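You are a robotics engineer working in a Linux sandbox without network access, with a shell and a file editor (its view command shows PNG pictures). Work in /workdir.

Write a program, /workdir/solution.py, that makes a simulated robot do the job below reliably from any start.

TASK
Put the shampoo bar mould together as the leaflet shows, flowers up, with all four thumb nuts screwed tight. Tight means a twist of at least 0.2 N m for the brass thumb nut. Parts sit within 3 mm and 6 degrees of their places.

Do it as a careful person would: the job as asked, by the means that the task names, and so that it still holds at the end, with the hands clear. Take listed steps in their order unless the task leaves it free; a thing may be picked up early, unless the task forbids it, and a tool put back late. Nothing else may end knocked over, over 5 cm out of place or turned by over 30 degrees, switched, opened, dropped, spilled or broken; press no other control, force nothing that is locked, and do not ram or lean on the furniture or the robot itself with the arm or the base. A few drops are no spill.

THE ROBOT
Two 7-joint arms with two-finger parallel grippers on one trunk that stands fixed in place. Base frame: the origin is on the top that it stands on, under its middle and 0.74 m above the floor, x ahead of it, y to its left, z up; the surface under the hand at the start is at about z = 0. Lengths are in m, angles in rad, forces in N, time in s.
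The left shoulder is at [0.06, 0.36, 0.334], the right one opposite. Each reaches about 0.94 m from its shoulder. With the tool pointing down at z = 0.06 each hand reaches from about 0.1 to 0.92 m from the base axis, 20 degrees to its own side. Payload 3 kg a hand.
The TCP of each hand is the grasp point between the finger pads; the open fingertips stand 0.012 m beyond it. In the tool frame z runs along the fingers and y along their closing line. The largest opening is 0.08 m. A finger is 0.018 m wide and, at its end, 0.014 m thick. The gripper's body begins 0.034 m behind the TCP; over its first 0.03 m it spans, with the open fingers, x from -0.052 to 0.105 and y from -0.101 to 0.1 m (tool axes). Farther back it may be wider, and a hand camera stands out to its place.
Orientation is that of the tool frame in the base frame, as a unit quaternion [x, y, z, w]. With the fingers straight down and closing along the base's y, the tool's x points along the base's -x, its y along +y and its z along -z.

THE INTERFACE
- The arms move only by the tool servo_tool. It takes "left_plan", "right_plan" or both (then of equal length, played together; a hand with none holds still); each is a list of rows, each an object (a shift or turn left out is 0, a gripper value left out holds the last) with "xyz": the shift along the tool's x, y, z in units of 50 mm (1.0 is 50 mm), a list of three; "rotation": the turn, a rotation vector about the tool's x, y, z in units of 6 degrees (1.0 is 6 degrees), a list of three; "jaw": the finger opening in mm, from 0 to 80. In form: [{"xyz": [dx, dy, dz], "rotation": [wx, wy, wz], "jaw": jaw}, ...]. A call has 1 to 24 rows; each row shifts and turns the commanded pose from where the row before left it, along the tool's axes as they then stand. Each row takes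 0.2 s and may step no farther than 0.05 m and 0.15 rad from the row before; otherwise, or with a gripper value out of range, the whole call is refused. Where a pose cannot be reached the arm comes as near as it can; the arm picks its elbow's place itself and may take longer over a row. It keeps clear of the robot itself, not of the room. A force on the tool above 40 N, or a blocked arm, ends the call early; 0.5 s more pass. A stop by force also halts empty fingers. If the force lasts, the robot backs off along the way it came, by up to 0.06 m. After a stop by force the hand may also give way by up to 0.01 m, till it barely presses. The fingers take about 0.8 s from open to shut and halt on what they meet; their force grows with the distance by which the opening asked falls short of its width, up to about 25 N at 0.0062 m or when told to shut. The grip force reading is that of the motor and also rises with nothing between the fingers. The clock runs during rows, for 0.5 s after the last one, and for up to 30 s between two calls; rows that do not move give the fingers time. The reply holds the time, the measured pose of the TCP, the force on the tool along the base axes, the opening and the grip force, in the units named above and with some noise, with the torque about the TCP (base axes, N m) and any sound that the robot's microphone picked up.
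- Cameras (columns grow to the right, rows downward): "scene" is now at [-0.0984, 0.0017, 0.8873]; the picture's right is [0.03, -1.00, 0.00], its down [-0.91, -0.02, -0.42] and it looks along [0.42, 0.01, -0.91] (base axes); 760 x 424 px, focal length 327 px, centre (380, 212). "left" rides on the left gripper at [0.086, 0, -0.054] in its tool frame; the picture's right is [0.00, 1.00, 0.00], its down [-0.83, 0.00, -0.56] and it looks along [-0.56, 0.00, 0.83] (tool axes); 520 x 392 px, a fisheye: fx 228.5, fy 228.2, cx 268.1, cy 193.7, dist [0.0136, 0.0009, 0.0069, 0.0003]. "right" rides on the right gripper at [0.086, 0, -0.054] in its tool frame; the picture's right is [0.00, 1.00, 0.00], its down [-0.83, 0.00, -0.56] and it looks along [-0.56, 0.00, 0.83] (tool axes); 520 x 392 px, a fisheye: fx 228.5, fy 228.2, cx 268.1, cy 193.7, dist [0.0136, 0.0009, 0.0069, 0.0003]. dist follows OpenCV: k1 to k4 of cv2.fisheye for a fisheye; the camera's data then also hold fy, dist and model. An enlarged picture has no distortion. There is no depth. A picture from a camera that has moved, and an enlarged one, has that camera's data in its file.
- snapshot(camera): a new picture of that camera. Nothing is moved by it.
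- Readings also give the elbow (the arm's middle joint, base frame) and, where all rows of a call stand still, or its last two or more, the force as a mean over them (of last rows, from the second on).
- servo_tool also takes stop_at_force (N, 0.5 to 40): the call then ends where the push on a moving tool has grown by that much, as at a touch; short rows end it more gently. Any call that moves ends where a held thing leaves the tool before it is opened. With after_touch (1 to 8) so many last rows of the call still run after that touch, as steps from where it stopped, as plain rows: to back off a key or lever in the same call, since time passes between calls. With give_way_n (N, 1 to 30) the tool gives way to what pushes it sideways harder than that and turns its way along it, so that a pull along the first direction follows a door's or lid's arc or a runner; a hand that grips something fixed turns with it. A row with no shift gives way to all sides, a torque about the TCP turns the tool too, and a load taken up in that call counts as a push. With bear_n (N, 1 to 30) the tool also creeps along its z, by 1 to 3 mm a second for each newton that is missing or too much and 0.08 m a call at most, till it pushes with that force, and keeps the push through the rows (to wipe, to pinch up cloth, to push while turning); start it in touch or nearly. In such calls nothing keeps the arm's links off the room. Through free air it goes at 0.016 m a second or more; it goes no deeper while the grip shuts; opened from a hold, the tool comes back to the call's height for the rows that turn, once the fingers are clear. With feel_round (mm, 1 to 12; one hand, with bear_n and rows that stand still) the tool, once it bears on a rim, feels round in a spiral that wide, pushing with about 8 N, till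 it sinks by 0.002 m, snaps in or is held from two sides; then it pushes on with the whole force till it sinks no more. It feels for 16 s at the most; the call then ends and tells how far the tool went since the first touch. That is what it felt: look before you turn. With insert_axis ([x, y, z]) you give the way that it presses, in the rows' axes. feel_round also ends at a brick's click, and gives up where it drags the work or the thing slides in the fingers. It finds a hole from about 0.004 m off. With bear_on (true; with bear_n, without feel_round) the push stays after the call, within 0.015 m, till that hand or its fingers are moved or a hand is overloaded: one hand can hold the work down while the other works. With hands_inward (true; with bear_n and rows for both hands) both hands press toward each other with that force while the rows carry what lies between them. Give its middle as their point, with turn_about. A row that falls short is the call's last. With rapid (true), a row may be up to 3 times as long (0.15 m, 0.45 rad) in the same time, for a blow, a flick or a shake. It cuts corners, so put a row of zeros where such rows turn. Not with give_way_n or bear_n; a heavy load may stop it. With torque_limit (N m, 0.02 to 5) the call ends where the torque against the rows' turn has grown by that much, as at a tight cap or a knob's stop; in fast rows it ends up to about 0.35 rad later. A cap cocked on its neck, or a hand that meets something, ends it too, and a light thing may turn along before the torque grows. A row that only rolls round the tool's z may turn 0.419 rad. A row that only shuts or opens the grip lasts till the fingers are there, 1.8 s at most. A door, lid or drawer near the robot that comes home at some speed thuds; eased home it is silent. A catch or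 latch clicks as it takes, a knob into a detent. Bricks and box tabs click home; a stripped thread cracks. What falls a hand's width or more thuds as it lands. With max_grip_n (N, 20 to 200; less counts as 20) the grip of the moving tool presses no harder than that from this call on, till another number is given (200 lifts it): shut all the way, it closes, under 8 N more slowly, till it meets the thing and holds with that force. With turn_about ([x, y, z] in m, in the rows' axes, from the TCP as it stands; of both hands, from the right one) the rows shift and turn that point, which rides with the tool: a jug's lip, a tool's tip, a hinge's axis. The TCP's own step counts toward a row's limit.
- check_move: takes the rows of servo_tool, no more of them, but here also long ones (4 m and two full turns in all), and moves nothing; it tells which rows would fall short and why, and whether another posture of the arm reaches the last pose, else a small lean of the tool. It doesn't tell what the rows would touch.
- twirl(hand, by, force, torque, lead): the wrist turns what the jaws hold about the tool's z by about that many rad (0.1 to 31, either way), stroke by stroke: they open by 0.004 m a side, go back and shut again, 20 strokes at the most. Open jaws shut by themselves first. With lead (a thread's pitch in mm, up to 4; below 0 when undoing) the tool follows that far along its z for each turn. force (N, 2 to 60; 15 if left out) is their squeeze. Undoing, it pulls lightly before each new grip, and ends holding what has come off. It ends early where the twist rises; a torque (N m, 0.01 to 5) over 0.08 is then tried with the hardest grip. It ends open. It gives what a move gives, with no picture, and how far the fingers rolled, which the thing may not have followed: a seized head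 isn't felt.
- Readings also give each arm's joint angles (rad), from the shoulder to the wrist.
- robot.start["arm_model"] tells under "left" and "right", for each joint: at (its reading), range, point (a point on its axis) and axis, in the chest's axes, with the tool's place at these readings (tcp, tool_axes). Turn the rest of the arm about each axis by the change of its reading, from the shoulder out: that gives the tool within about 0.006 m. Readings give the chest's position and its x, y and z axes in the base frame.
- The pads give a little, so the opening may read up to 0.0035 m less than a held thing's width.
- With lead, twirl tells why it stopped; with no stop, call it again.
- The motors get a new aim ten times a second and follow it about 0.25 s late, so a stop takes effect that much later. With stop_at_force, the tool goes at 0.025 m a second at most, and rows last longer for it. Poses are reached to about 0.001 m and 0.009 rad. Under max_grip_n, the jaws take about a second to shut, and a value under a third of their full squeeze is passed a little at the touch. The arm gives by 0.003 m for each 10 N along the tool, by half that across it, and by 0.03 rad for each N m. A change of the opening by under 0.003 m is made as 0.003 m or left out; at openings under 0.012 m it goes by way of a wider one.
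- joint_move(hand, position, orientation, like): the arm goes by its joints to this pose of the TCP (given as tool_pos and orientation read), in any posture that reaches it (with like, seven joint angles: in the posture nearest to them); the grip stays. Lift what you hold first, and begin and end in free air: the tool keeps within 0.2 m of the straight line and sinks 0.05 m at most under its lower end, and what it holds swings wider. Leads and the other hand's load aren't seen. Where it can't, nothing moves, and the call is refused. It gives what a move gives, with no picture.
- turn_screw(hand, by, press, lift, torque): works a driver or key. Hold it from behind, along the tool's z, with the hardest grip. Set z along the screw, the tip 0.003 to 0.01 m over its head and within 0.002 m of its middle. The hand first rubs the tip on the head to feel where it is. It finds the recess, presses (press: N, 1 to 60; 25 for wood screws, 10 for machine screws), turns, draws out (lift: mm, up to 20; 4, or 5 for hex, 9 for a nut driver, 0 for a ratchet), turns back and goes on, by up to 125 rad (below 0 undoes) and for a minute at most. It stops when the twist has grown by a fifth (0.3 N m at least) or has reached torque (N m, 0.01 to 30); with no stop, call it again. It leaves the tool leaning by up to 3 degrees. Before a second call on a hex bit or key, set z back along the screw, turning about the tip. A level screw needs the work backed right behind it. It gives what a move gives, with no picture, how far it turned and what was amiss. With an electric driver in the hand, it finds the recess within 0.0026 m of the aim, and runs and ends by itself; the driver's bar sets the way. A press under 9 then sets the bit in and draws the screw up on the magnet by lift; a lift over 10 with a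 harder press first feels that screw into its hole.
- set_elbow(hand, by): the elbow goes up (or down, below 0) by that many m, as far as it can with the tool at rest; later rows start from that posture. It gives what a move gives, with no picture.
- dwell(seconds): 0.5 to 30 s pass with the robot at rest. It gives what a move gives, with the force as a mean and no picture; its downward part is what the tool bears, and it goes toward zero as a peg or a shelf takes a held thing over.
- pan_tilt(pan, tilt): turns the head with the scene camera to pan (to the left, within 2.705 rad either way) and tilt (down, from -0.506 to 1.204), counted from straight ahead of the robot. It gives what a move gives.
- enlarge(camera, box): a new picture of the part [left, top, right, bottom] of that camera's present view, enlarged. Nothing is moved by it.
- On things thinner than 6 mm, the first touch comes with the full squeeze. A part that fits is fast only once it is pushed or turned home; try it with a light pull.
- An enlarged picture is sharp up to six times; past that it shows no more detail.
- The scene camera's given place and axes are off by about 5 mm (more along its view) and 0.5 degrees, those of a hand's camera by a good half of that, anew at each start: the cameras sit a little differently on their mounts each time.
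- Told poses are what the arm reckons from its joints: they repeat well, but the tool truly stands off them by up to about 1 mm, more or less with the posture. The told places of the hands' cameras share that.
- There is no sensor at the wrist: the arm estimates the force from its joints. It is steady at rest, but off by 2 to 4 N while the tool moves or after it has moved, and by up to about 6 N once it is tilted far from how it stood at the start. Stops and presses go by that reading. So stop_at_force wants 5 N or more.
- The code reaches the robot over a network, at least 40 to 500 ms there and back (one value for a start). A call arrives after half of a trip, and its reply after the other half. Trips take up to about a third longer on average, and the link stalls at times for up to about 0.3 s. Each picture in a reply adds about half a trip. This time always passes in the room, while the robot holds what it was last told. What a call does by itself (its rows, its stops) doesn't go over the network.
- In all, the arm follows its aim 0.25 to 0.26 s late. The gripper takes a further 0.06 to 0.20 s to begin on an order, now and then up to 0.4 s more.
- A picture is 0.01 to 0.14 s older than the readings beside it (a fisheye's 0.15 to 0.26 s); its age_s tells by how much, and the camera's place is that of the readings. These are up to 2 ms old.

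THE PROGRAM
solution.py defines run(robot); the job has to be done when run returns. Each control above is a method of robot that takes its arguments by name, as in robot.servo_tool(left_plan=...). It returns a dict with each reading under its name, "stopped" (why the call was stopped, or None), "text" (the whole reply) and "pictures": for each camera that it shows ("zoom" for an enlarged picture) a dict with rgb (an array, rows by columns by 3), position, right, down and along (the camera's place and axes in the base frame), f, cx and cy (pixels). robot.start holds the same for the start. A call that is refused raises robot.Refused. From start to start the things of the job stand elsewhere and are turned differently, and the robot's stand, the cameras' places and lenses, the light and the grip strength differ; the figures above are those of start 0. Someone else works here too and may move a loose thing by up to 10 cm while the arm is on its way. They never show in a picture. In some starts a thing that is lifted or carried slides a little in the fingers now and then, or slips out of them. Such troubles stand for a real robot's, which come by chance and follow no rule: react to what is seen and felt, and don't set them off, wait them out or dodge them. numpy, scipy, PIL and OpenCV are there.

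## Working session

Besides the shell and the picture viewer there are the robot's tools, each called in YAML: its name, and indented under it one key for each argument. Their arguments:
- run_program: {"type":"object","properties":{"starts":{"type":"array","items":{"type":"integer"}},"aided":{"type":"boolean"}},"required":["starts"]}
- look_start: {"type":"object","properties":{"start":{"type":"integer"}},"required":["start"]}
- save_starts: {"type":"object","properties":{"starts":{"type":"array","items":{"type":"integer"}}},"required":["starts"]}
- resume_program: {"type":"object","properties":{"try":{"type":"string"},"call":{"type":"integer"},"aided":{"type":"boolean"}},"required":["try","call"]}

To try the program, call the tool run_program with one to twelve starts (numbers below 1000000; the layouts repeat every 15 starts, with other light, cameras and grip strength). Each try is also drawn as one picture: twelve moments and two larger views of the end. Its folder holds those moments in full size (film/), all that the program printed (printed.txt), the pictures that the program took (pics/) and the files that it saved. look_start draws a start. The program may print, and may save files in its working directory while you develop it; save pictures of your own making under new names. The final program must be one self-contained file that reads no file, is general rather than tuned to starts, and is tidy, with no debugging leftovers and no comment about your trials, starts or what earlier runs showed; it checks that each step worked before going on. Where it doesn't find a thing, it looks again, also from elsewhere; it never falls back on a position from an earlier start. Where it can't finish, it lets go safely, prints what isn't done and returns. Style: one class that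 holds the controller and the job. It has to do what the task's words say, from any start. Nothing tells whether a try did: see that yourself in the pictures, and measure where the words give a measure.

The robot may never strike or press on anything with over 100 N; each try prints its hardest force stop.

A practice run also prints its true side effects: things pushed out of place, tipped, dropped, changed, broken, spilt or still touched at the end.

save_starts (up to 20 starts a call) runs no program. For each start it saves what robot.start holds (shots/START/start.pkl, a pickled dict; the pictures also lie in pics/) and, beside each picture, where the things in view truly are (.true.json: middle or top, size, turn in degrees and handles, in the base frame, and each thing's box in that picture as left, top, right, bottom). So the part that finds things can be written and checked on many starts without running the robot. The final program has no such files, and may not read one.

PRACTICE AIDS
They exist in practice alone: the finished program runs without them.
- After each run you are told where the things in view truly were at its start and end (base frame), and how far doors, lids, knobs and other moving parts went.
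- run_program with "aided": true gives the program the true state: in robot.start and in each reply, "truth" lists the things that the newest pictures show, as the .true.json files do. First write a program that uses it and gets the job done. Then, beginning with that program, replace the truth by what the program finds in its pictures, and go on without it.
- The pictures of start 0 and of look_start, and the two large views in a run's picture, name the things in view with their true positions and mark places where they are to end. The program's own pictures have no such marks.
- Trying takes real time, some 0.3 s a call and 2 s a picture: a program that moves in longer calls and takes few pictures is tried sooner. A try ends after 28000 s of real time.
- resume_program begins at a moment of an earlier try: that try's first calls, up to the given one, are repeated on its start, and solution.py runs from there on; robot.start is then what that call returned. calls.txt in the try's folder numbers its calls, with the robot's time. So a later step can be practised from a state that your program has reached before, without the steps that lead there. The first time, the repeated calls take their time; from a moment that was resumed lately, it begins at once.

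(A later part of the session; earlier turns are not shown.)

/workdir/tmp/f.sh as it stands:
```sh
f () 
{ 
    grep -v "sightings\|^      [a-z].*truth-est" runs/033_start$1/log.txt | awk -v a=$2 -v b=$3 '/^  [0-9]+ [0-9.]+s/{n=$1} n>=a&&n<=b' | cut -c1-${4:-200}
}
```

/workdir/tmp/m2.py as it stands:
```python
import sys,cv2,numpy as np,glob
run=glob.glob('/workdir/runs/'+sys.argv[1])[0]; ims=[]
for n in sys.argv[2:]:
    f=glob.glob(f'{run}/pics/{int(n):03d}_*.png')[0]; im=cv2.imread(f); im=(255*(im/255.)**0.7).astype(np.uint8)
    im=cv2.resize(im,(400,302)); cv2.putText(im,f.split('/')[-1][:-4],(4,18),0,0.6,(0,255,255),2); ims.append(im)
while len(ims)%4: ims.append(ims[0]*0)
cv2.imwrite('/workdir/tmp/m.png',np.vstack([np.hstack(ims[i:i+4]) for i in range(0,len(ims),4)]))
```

View /workdir/tmp/m.png

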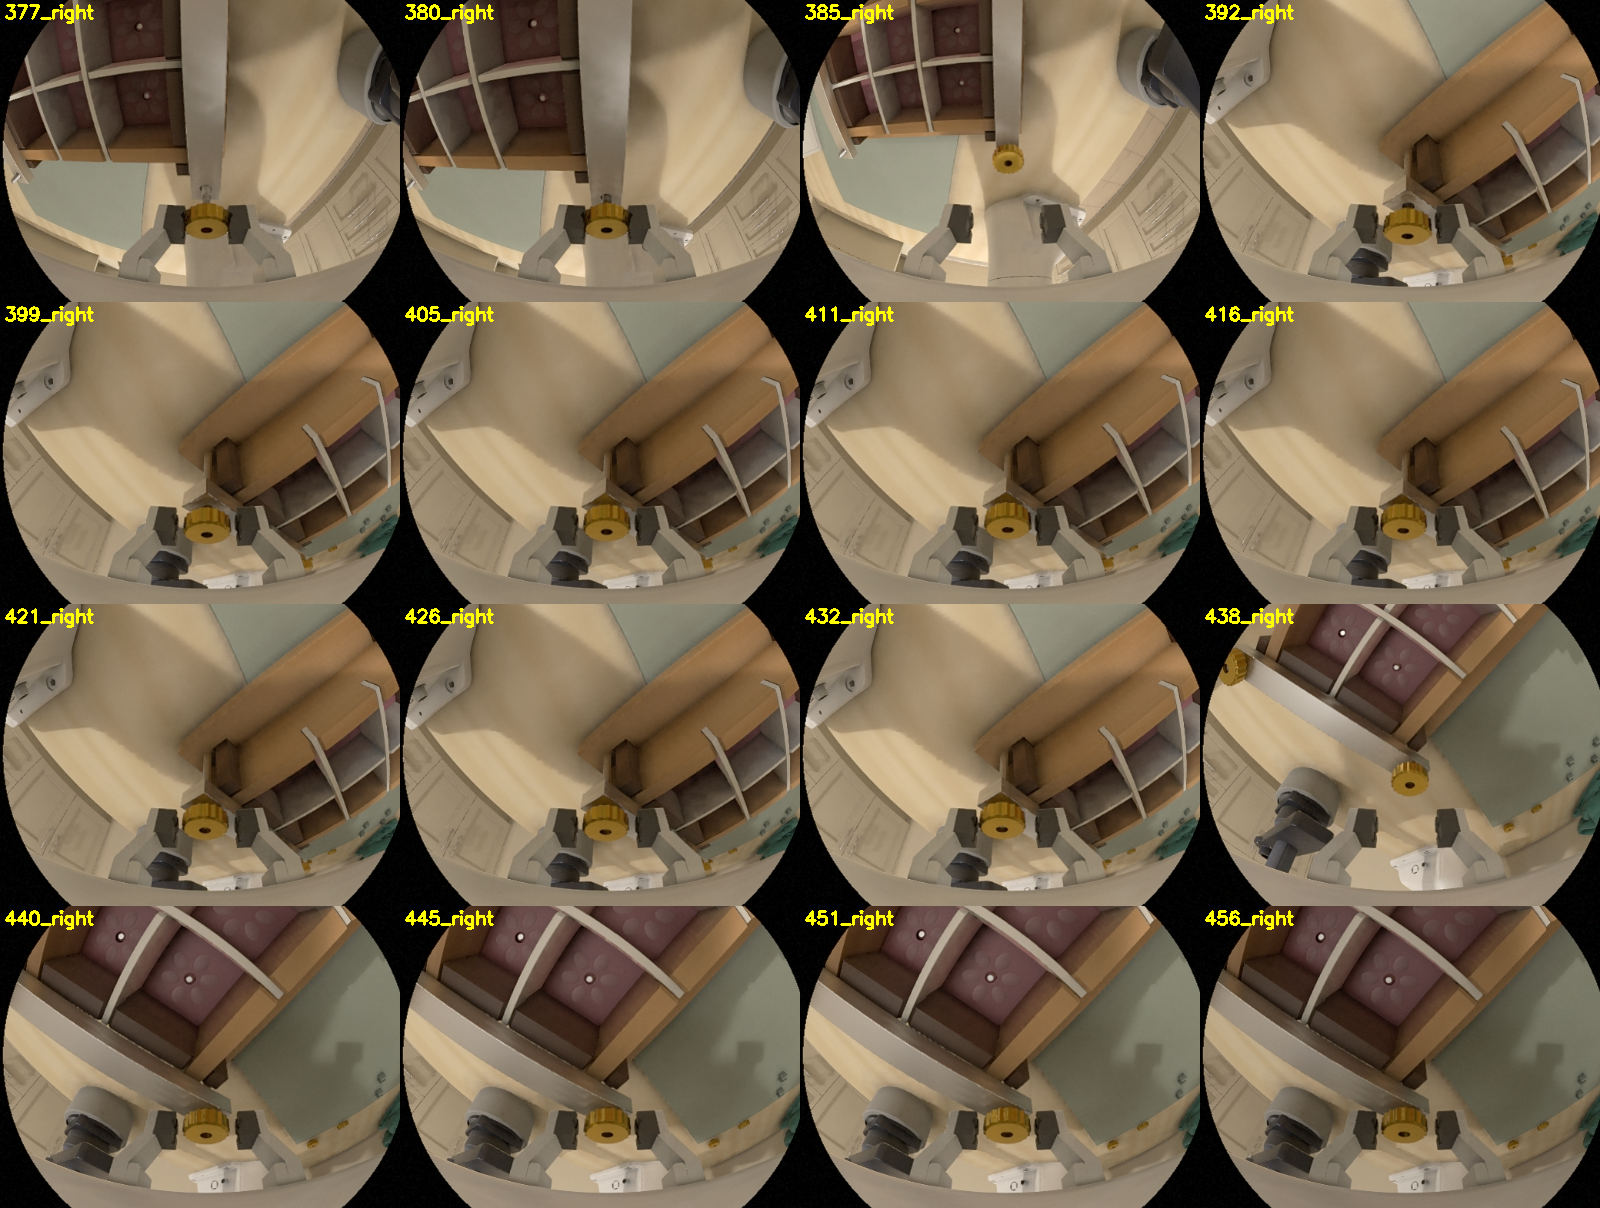

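```bash
cd /workdir; python tmp/m2.py 035_start202 570 583 586 591 596 599 606 608 613 618 623 628 637 647 657 662; awk '$2>830 && $2<1000' runs/035_start202/calls.txt | awk '{printf "%s:%s:%s ", $1,$2,substr($4,1,4)} END{print ""}' | fold -w 220
```

```text
523:833.2:serv 524:839.0:serv 525:839.0:snap 526:841.0:serv 527:847.1:serv 528:853.2:serv 529:859.0:serv 530:865.3:serv 531:865.4:snap 532:867.0:serv 533:871.3:serv 534:871.3:snap 535:872.9:serv 536:873.9:serv 537:877.6:
serv 538:882.5:serv 539:882.6:snap 540:884.5:serv 541:885.5:serv 542:886.3:serv 543:889.9:serv 544:889.9:snap 545:892.4:serv 546:895.4:join 547:895.5:snap 548:895.6:enla 549:895.7:enla 550:895.8:enla 551:896.0:enla 552:9
03.3:join 553:904.4:serv 554:904.5:snap 555:907.1:serv 556:907.2:snap 557:908.3:serv 558:909.3:serv 559:910.2:serv 560:913.8:serv 561:913.8:snap 562:915.5:serv 563:916.6:serv 564:917.9:serv 565:921.4:serv 566:921.5:snap 
567:923.1:serv 568:924.0:serv 569:924.9:serv 570:928.5:serv 571:928.5:snap 572:930.1:serv 573:931.0:serv 574:932.9:serv 575:936.6:serv 576:936.7:snap 577:937.7:serv 578:938.8:serv 579:939.9:serv 580:941.4:join 581:942.6:
serv 582:942.6:snap 583:945.2:serv 584:945.3:snap 585:947.1:serv 586:948.0:serv 587:954.4:serv 588:958.0:serv 589:958.0:snap 590:959.2:serv 591:960.1:serv 592:964.1:serv 593:968.5:serv 594:968.5:snap 595:969.7:serv 596:9
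70.6:serv 597:971.8:serv 598:975.4:serv 599:975.5:snap 600:976.5:serv 601:977.5:serv 602:978.4:serv 603:981.9:serv 604:982.0:snap 605:983.0:serv 606:984.0:serv 607:985.4:serv 608:989.1:serv 609:989.1:snap 610:990.2:serv 
611:991.3:serv 612:992.3:serv 613:994.9:join 
```

View /workdir/tmp/m.png

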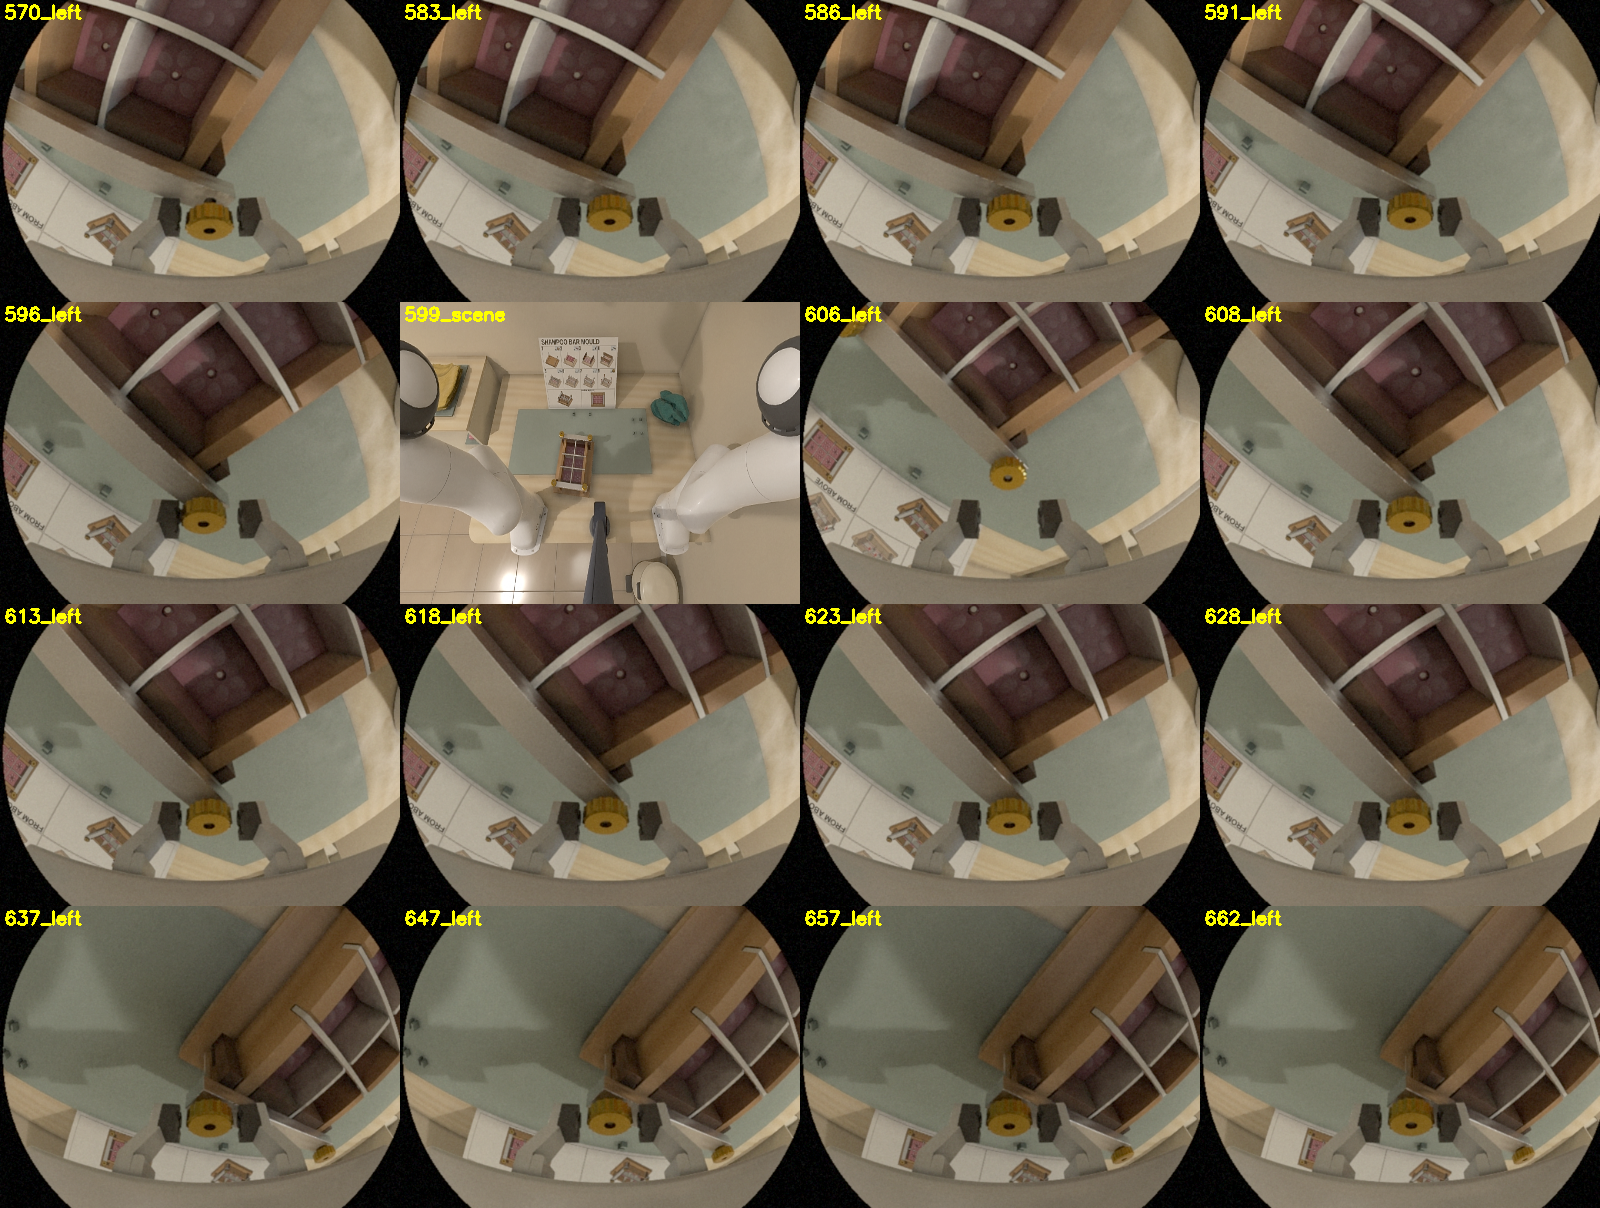

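```bash
cd /workdir; cat > tmp/rec.py <<'E'
import sys,glob,os
for run in sorted(glob.glob('/workdir/runs/'+sys.argv[1]+'*')):
    P=sorted(os.path.basename(f)[:-4] for f in glob.glob(run+'/pics/*.png'))
    sc=[i for i,p in enumerate(P) if 'scene' in p][3:]
    z=[p[:3] for i,p in enumerate(P) if 'zoom' in p and int(p[:3])>33 and not any(0<i-k<5 for k in [j for j,q in enumerate(P) if 'scene' in q])]
    print(run[-12:],[' '.join(p[:3] for p in P[i-3:i+1]) for i in sc],'hand zooms',z)
E
python tmp/rec.py 035
```

```text
035_start195 ['031 032 036 040', '044 048 050 061', '299 302 309 311'] hand zooms []
035_start196 [] hand zooms ['036', '037']
035_start197 ['314 316 324 326'] hand zooms []
035_start198 ['311 315 321 324'] hand zooms []
035_start199 ['258 265 267 270'] hand zooms []
035_start200 [] hand zooms []
035_start201 [] hand zooms ['036', '037', '043', '044', '051', '052', '053', '054', '061', '062', '063', '064']
035_start202 ['586 591 596 599'] hand zooms []
035_start203 ['032 036 038 042', '336 340 343 350', '575 579 581 588'] hand zooms []
035_start204 [] hand zooms []
035_start205 [] hand zooms []
035_start206 ['298 302 304 307'] hand zooms []
```

```bash
cd /workdir; cat > tmp/m3.py <<'E'
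import sys,cv2,numpy as np,glob
ims=[]
for a in sys.argv[2:]:
    s,ns=a.split(':'); run=glob.glob(f'/workdir/runs/{sys.argv[1]}_start{s}')[0]
    for n in ns.split(','):
        f=glob.glob(f'{run}/pics/{int(n):03d}_*.png')[0]; im=cv2.imread(f)
        if 'scene' in f: im=im[110:330,235:525]
        im=(255*(im/255.)**0.7).astype(np.uint8)
        im=cv2.resize(im,(400,302),interpolation=cv2.INTER_CUBIC); cv2.putText(im,s+' '+f.split('/')[-1][:-4],(4,18),0,0.6,(0,255,255),2); ims.append(im)
while len(ims)%4: ims.append(ims[0]*0)
cv2.imwrite('/workdir/tmp/m.png',np.vstack([np.hstack(ims[i:i+4]) for i in range(0,len(ims),4)]))
E
python tmp/m3.py 035 195:28,36,40,44 195:48,50,61,302 195:309,311 197:324,326 198:315,321,324 199:265,267,270 206:304,307
```

```text
(no output)
```

View /workdir/tmp/m.png

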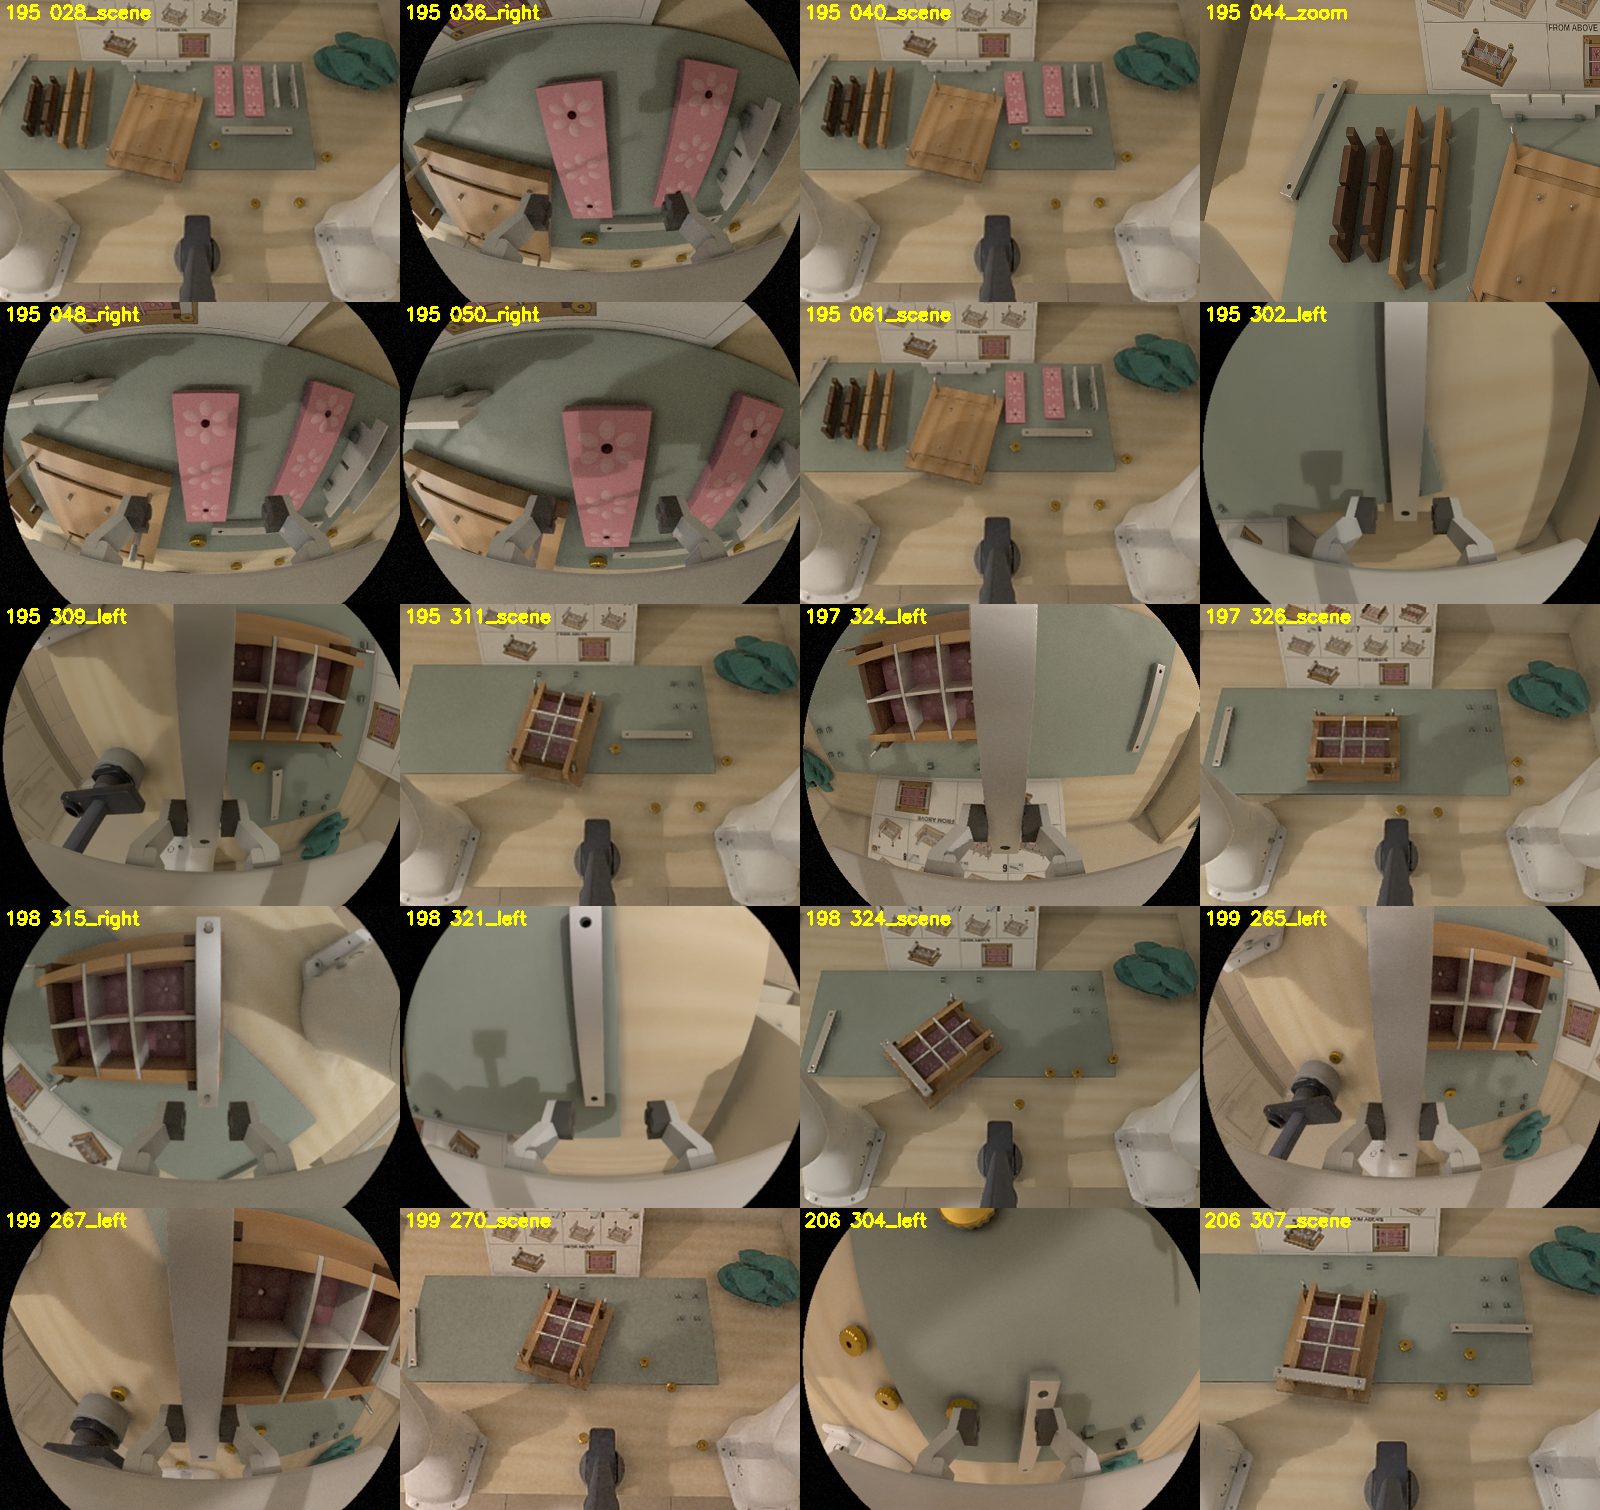

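```bash
cd /workdir; python tmp/m3.py 035 203:36,38,42,336 203:340,343,350,575 203:579,581,588 201:32; grep -h "can't be fitted as it is held" runs/0{22,26,33}_*/log.txt | cut -c1-160; grep -l "can't be fitted as it is held" runs/0{22,26,33}_*/log.txt; . tmp/f.sh; f 194 244 256 220; grep -i "force\|stop" runs/035_start203/calls.txt | head
```

```text
MISHAP the long divider can't be fitted as it is held [([0.32, 0.118, 0.192], -27.0, 0)]
MISHAP the long divider can't be fitted as it is held [([0.321, 0.117, 0.192], -26.0, 0)]
MISHAP the long divider can't be fitted as it is held [([0.318, 0.117, 0.075], -27.0, 6)]
MISHAP the long divider can't be fitted as it is held [([0.318, 0.119, 0.191], -26.0, 3)]
MISHAP the clamp bar can't be fitted as it is held [([0.458, 0.498, 0.014], -18.0, 0), ([0.21, 0.127, 0.2], -104.0, 1)]
MISHAP the clamp bar can't be fitted as it is held [([0.329, 0.499, 0.014], -166.0, 0), ([0.228, 0.125, 0.202], -106.0, 0)]
MISHAP the clamp bar can't be fitted as it is held [([0.329, 0.499, 0.014], -166.0, 0), ([0.229, 0.126, 0.112], -106.0, 0)]
MISHAP the short divider can't be fitted as it is held [([0.29, 0.132, 0.056], 64.0, 0), ([0.338, 0.108, 0.182], -116.0, 4)]
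MISHAP the clamp bar can't be fitted as it is held [([0.329, 0.499, 0.014], -166.0, 0), ([0.229, 0.126, 0.112], -107.0, 0)]
MISHAP the flower plate can't be fitted as it is held [([0.317, 0.088, 0.033], -179.0, 0), ([0.316, 0.142, 0.039], -179.0, 0)]
MISHAP the clamp bar can't be fitted as it is held [([0.416, 0.516, 0.013], -10.0, 15), ([0.225, 0.102, 0.199], 108.0, 0)]
runs/022_start163/log.txt
runs/026_start165/log.txt
runs/026_start169/log.txt
runs/026_start178/log.txt
runs/033_start184/log.txt
runs/033_start189/log.txt
runs/033_start194/log.txt
  245 353.2s servo r [337.8 166.3 211.  107.8  -0.    0.2] w 17.9 F [ 0.3  1.  -0.3] T [-0.12, -0.09, 0.03]  
  246 356.2s joint r [ 533.7 -385.7  598.3    2.4    4.4    8.7] w 17.9 F [ 1.2 -0.4 -0.5] T [0.0, 0.01, 0.06]  
  247 359.6s joint l [ 233.7 -109.7  210.1  177.3   -0.1    0.1] w 25.6 F [1.2 1.5 2.4] T [-0.04, 0.22, -0.18] {'unlike': [0.16, 0.0, -0.16, 0.0, 0.01, 0.0, -0.01]} 
  248 361.1s servo l [ 233.6 -109.6   85.3  177.3   -0.2    0.1] w 41.6 F [0.7 0.4 0.7] T [-0.01, 0.37, -0.15]  
    fit#226 v75 measure_loose clamp bar [ 233.2 -110.     8.2  177.2    0.1    0. ] d [ 0.8 -0.1  0.1  0.   0.1 -0.2] sup 0.94 sure 0.94 n 179 truth-est [-0.2 -0.  -0.2] yaw -0.2 tilt 0
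    fit#227 v75 measure_loose thumb nut [ 200.8 -152.     2.    -0.3  -18.5   -0.3] d [-0.9  1.4  0.3 -0.2  0.5 -0.2] sup 0.76 sure 0.70 n 33 truth-est [-0.6 -0.   0.4] yaw -89.7 tilt 15
    fit#228 v75 measure_loose thumb nut [ 209.8 -153.3    4.8   -0.1  -40.5   -0. ] d [ 0.8  0.1 -0.1 -0.   0.   0. ] sup 0.31 sure 0.03 n 3 truth-est [-7.2  1.3 -1.1] yaw -89.9 tilt 15
    fit#229 v75 measure_loose thumb nut [ 194.5 -152.9   -0.    -0.1   -0.     0. ] d [ 0.1  0.5 -0.   0.  -0.  -0. ] sup 0.49 sure 0.48 n 37 truth-est [3.5 0.9 2. ] yaw -89.9 tilt 15
  250 362.9s servo l [ 232.6 -109.7   50.6  177.4    0.2   -0. ] w 33.5 F [2.  1.9 1.9] T [-0.18, 0.46, -0.17]  
    fit#230 v76 measure_loose clamp bar [ 233.1 -110.2    8.   177.2    0.2    0. ] d [ 0.1  0.2 -0.2 -0.   0.1  0. ] sup 0.93 sure 0.95 n 178 truth-est [-0.1  0.2  0. ] yaw -0.2 tilt 0
    fit#231 v76 measure_loose clamp bar [ 233.1 -110.2    8.   177.2    0.2    0. ] d [ 0.1  0.2 -0.2  0.   0.1  0. ] sup 0.93 sure 0.95 n 179 truth-est [-0.1  0.2  0. ] yaw -0.2 tilt 0
  252 364.9s servo l [ 233.  -110.1   25.1  177.4    0.2   -0. ] w 33.5 F [ 1.5 -1.5  2.4] T [0.14, 0.19, -0.22] {'stop_at_force': 8} 
  253 365.9s servo l [ 233.  -110.1   25.2  177.4    0.2   -0. ] w 19.6 F [ 1.3 -1.5  2.8] T [0.11, 0.24, -0.21]  
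  254 367.2s servo l [ 232.6 -109.8   40.4  177.4    0.2   -0. ] w 19.6 F [-0.7 -0.2 -1.7] T [0.11, 0.16, -0.19] {'stop_at_force': 15} 
  255 368.2s servo l [ 232.6 -109.6   85.7  177.4    0.2   -0. ] w 19.6 F [ 1.3 -0.9 -1.2] T [0.21, 0.31, -0.24]  
  256 369.5s servo l [ 232.4 -109.5  210.6  177.4    0.2   -0. ] w 19.6 F [ 3.6 -1.  -1.8] T [0.23, 0.4, -0.25]  
```

View /workdir/tmp/m.png

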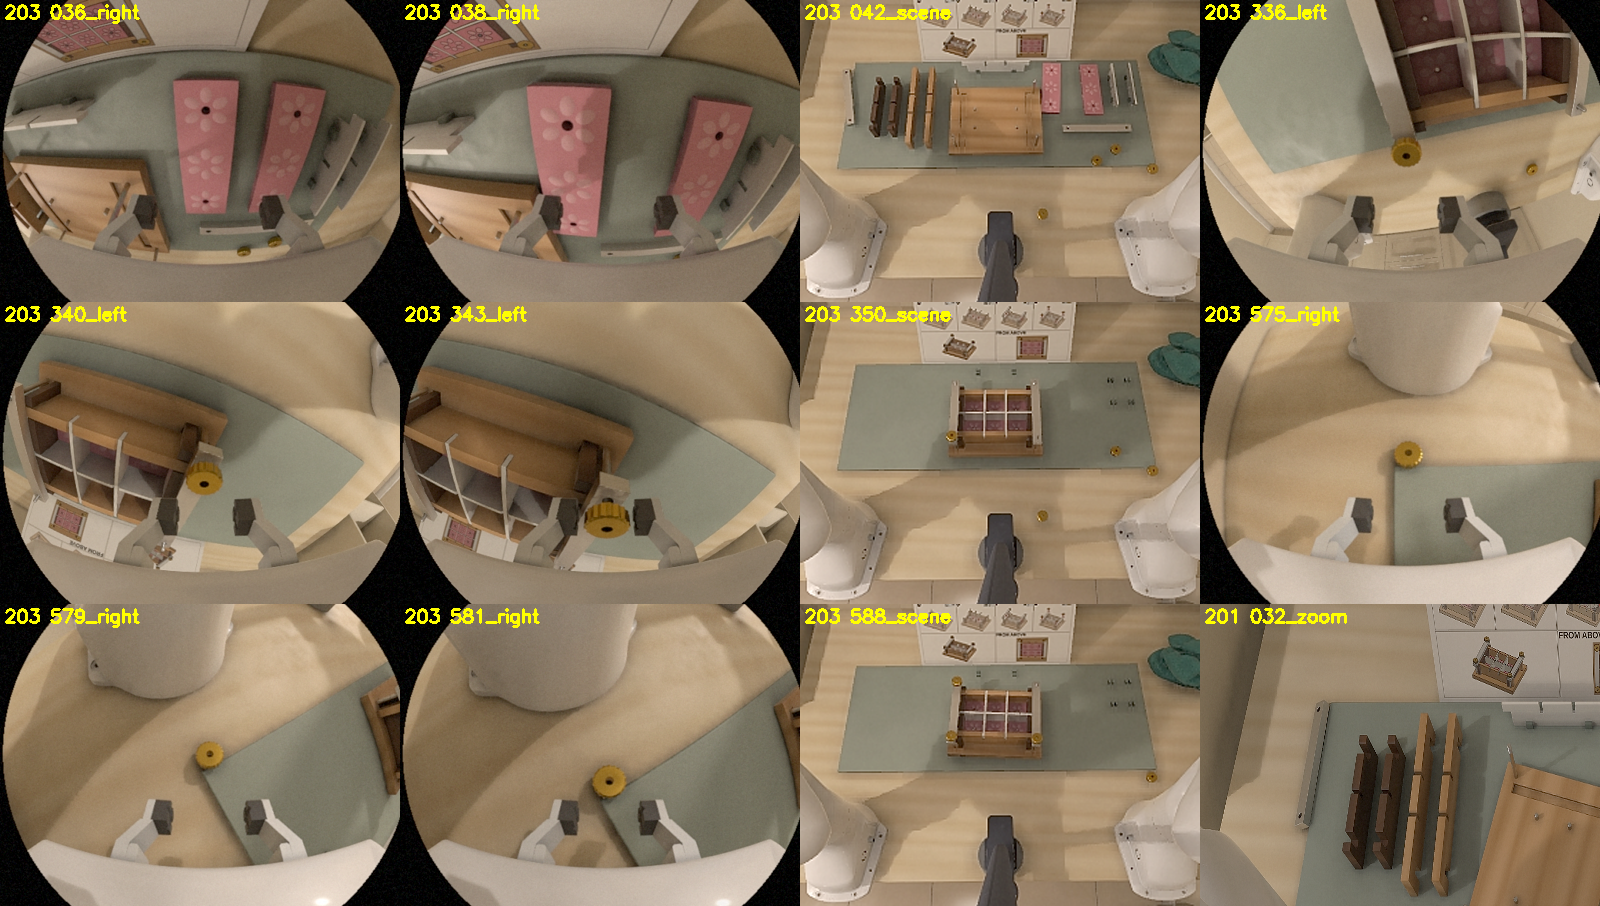

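```bash
cd /workdir; grep -n "STOP" runs/033_start188/log.txt | grep -v "twist\|torque" | cut -c1-260 | head; . tmp/f.sh; n=$(grep "STOP" runs/033_start188/log.txt | grep -i "40\|overload" | head -1 | awk '{print $1}'); echo $n; grep -n "MISHAP" runs/033_start188/log.txt | cut -c1-120; awk '$1>=300 && $1<=325' runs/035_start203/calls.txt | tr '\n' ';'
```

```text
186:  86 131.4s servo l [333.8  94.3  69.6 179.7   0.5  -0.1] w 11.9 F [-0.8  0.7  2.3] T [-0.11, -0.08, -0.09] {'stop_at_force': 8} STOP stopped in row 10 (left hand): the force on the tool changed by as much as was asked; the commanded pose now l
261:  128 183.8s servo l [275.2   9.3  88.3 -90.5   0.2  -0. ] w 11.9 F [-0.2 -1.   0.5] T [0.11, -0.15, 0.08] {'stop_at_force': 8} STOP stopped in row 16 (left hand): the force on the tool changed by as much as was asked; the commanded pose now l
273:  134 192.7s servo l [275.8   9.   77.7 -90.2   0.    0.5] w 11.9 F [ 0.2 -0.7  1.5] T [0.05, -0.02, -0.01] {'stop_at_force': 8} STOP stopped in row 22 (left hand): the force on the tool changed by as much as was asked; the commanded pose now l
432:  224 318.5s servo l [ 305.5  -17.8   81.5 -180.     0.6    0.2] w 4.1 F [ 0.7 -1.6  0.2] T [0.21, 0.03, -0.01] {'stop_at_force': 8} STOP stopped in row 16 (left hand): the force on the tool changed by as much as was asked; the commanded pose now l
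455:  236 334.0s servo l [ 305.2  -17.6   86.1 -179.9    0.2   -0.2] w 0.0 F [0.5 0.6 0.5] T [0.0, 0.01, -0.07] {'stop_at_force': 10} STOP stopped in row 11 (left hand): the force on the tool changed by as much as was asked; the commanded pose now l
461:  240 339.6s servo l [ 304.6  -18.3   86.4 -179.9    0.2   -0.2] w 0.0 F [2.1 0.2 1.9] T [-0.08, 0.04, 0.01] {'stop_at_force': 20} STOP stopped in row 11 (left hand): the force on the tool changed by as much as was asked; the commanded pose now l
522:  269 386.3s servo l [333.5 110.5  97.8   0.1   1.5  -0.1] w 19.7 F [2.4 0.5 0.9] T [0.03, 0.1, 0.05] {'stop_at_force': 8} STOP stopped in row 13 (left hand): the force on the tool changed by as much as was asked; the commanded pose now l
569:  296 421.6s servo l [332.6 -90.3  99.2  -0.2   0.    0. ] w 0.0 F [0.5 0.5 0.9] T [0.01, -0.08, -0.04] {'stop_at_force': 10} STOP stopped in row 12 (left hand): the force on the tool changed by as much as was asked; the commanded pose now l
627:  315 450.9s servo l [257.  110.  106.2  -0.2  -0.3   0. ] w 25.2 F [ 0.4 -0.6  1.5] T [0.24, -0.1, -0.02] {'stop_at_force': 8} STOP stopped in row 6 (left hand): the force on the tool changed by as much as was asked; the commanded pose now li
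653:  327 464.4s servo l [258.2 110.2  99.3  22.3  -0.1  -0. ] w 25.5 F [-0.6  1.   0.2] T [0.02, -0.1, 0.1]  STOP stopped in row 1 (left hand): the force on the tool passed its limit at 40 N (the readings are from after the 
240
476:MISHAP the clamp bar isn't where it was [([0.412, 0.408, 0.014], -167.0, 0), ([0.313, -0.303, 0.014], -92.0, 0)]
655:MISHAP the hand was held up at a thumb nut [([0.088, -0.1, 0.007], 100.0, 0), ([0.257, 0.111, 0.099], 86.0, 0), ([0.
1078:MISHAP the thumb nut isn't where it was [([0.256, -0.088, 0.095], -148.0, 0), ([0.261, 0.112, 0.093], 35.0, 0), ([0
300 530.9 s servo_tool;301 531.3 s snapshot;302 534.4 s servo_tool;303 534.7 s snapshot;304 536.2 s servo_tool;305 542.3 s servo_tool;306 543.6 s servo_tool;307 544.9 s servo_tool;308 546.3 s servo_tool;309 549.7 s joint_move;310 550.0 s snapshot;311 550.6 s enlarge;312 551.1 s enlarge;313 551.6 s enlarge;314 552.2 s enlarge;315 557.5 s joint_move;316 559.0 s servo_tool;317 559.3 s snapshot;318 562.4 s servo_tool;319 562.8 s snapshot;320 564.3 s servo_tool;321 570.7 s servo_tool;322 576.8 s servo_tool;323 583.0 s servo_tool;324 589.1 s servo_tool;325 589.4 s snapshot;
```

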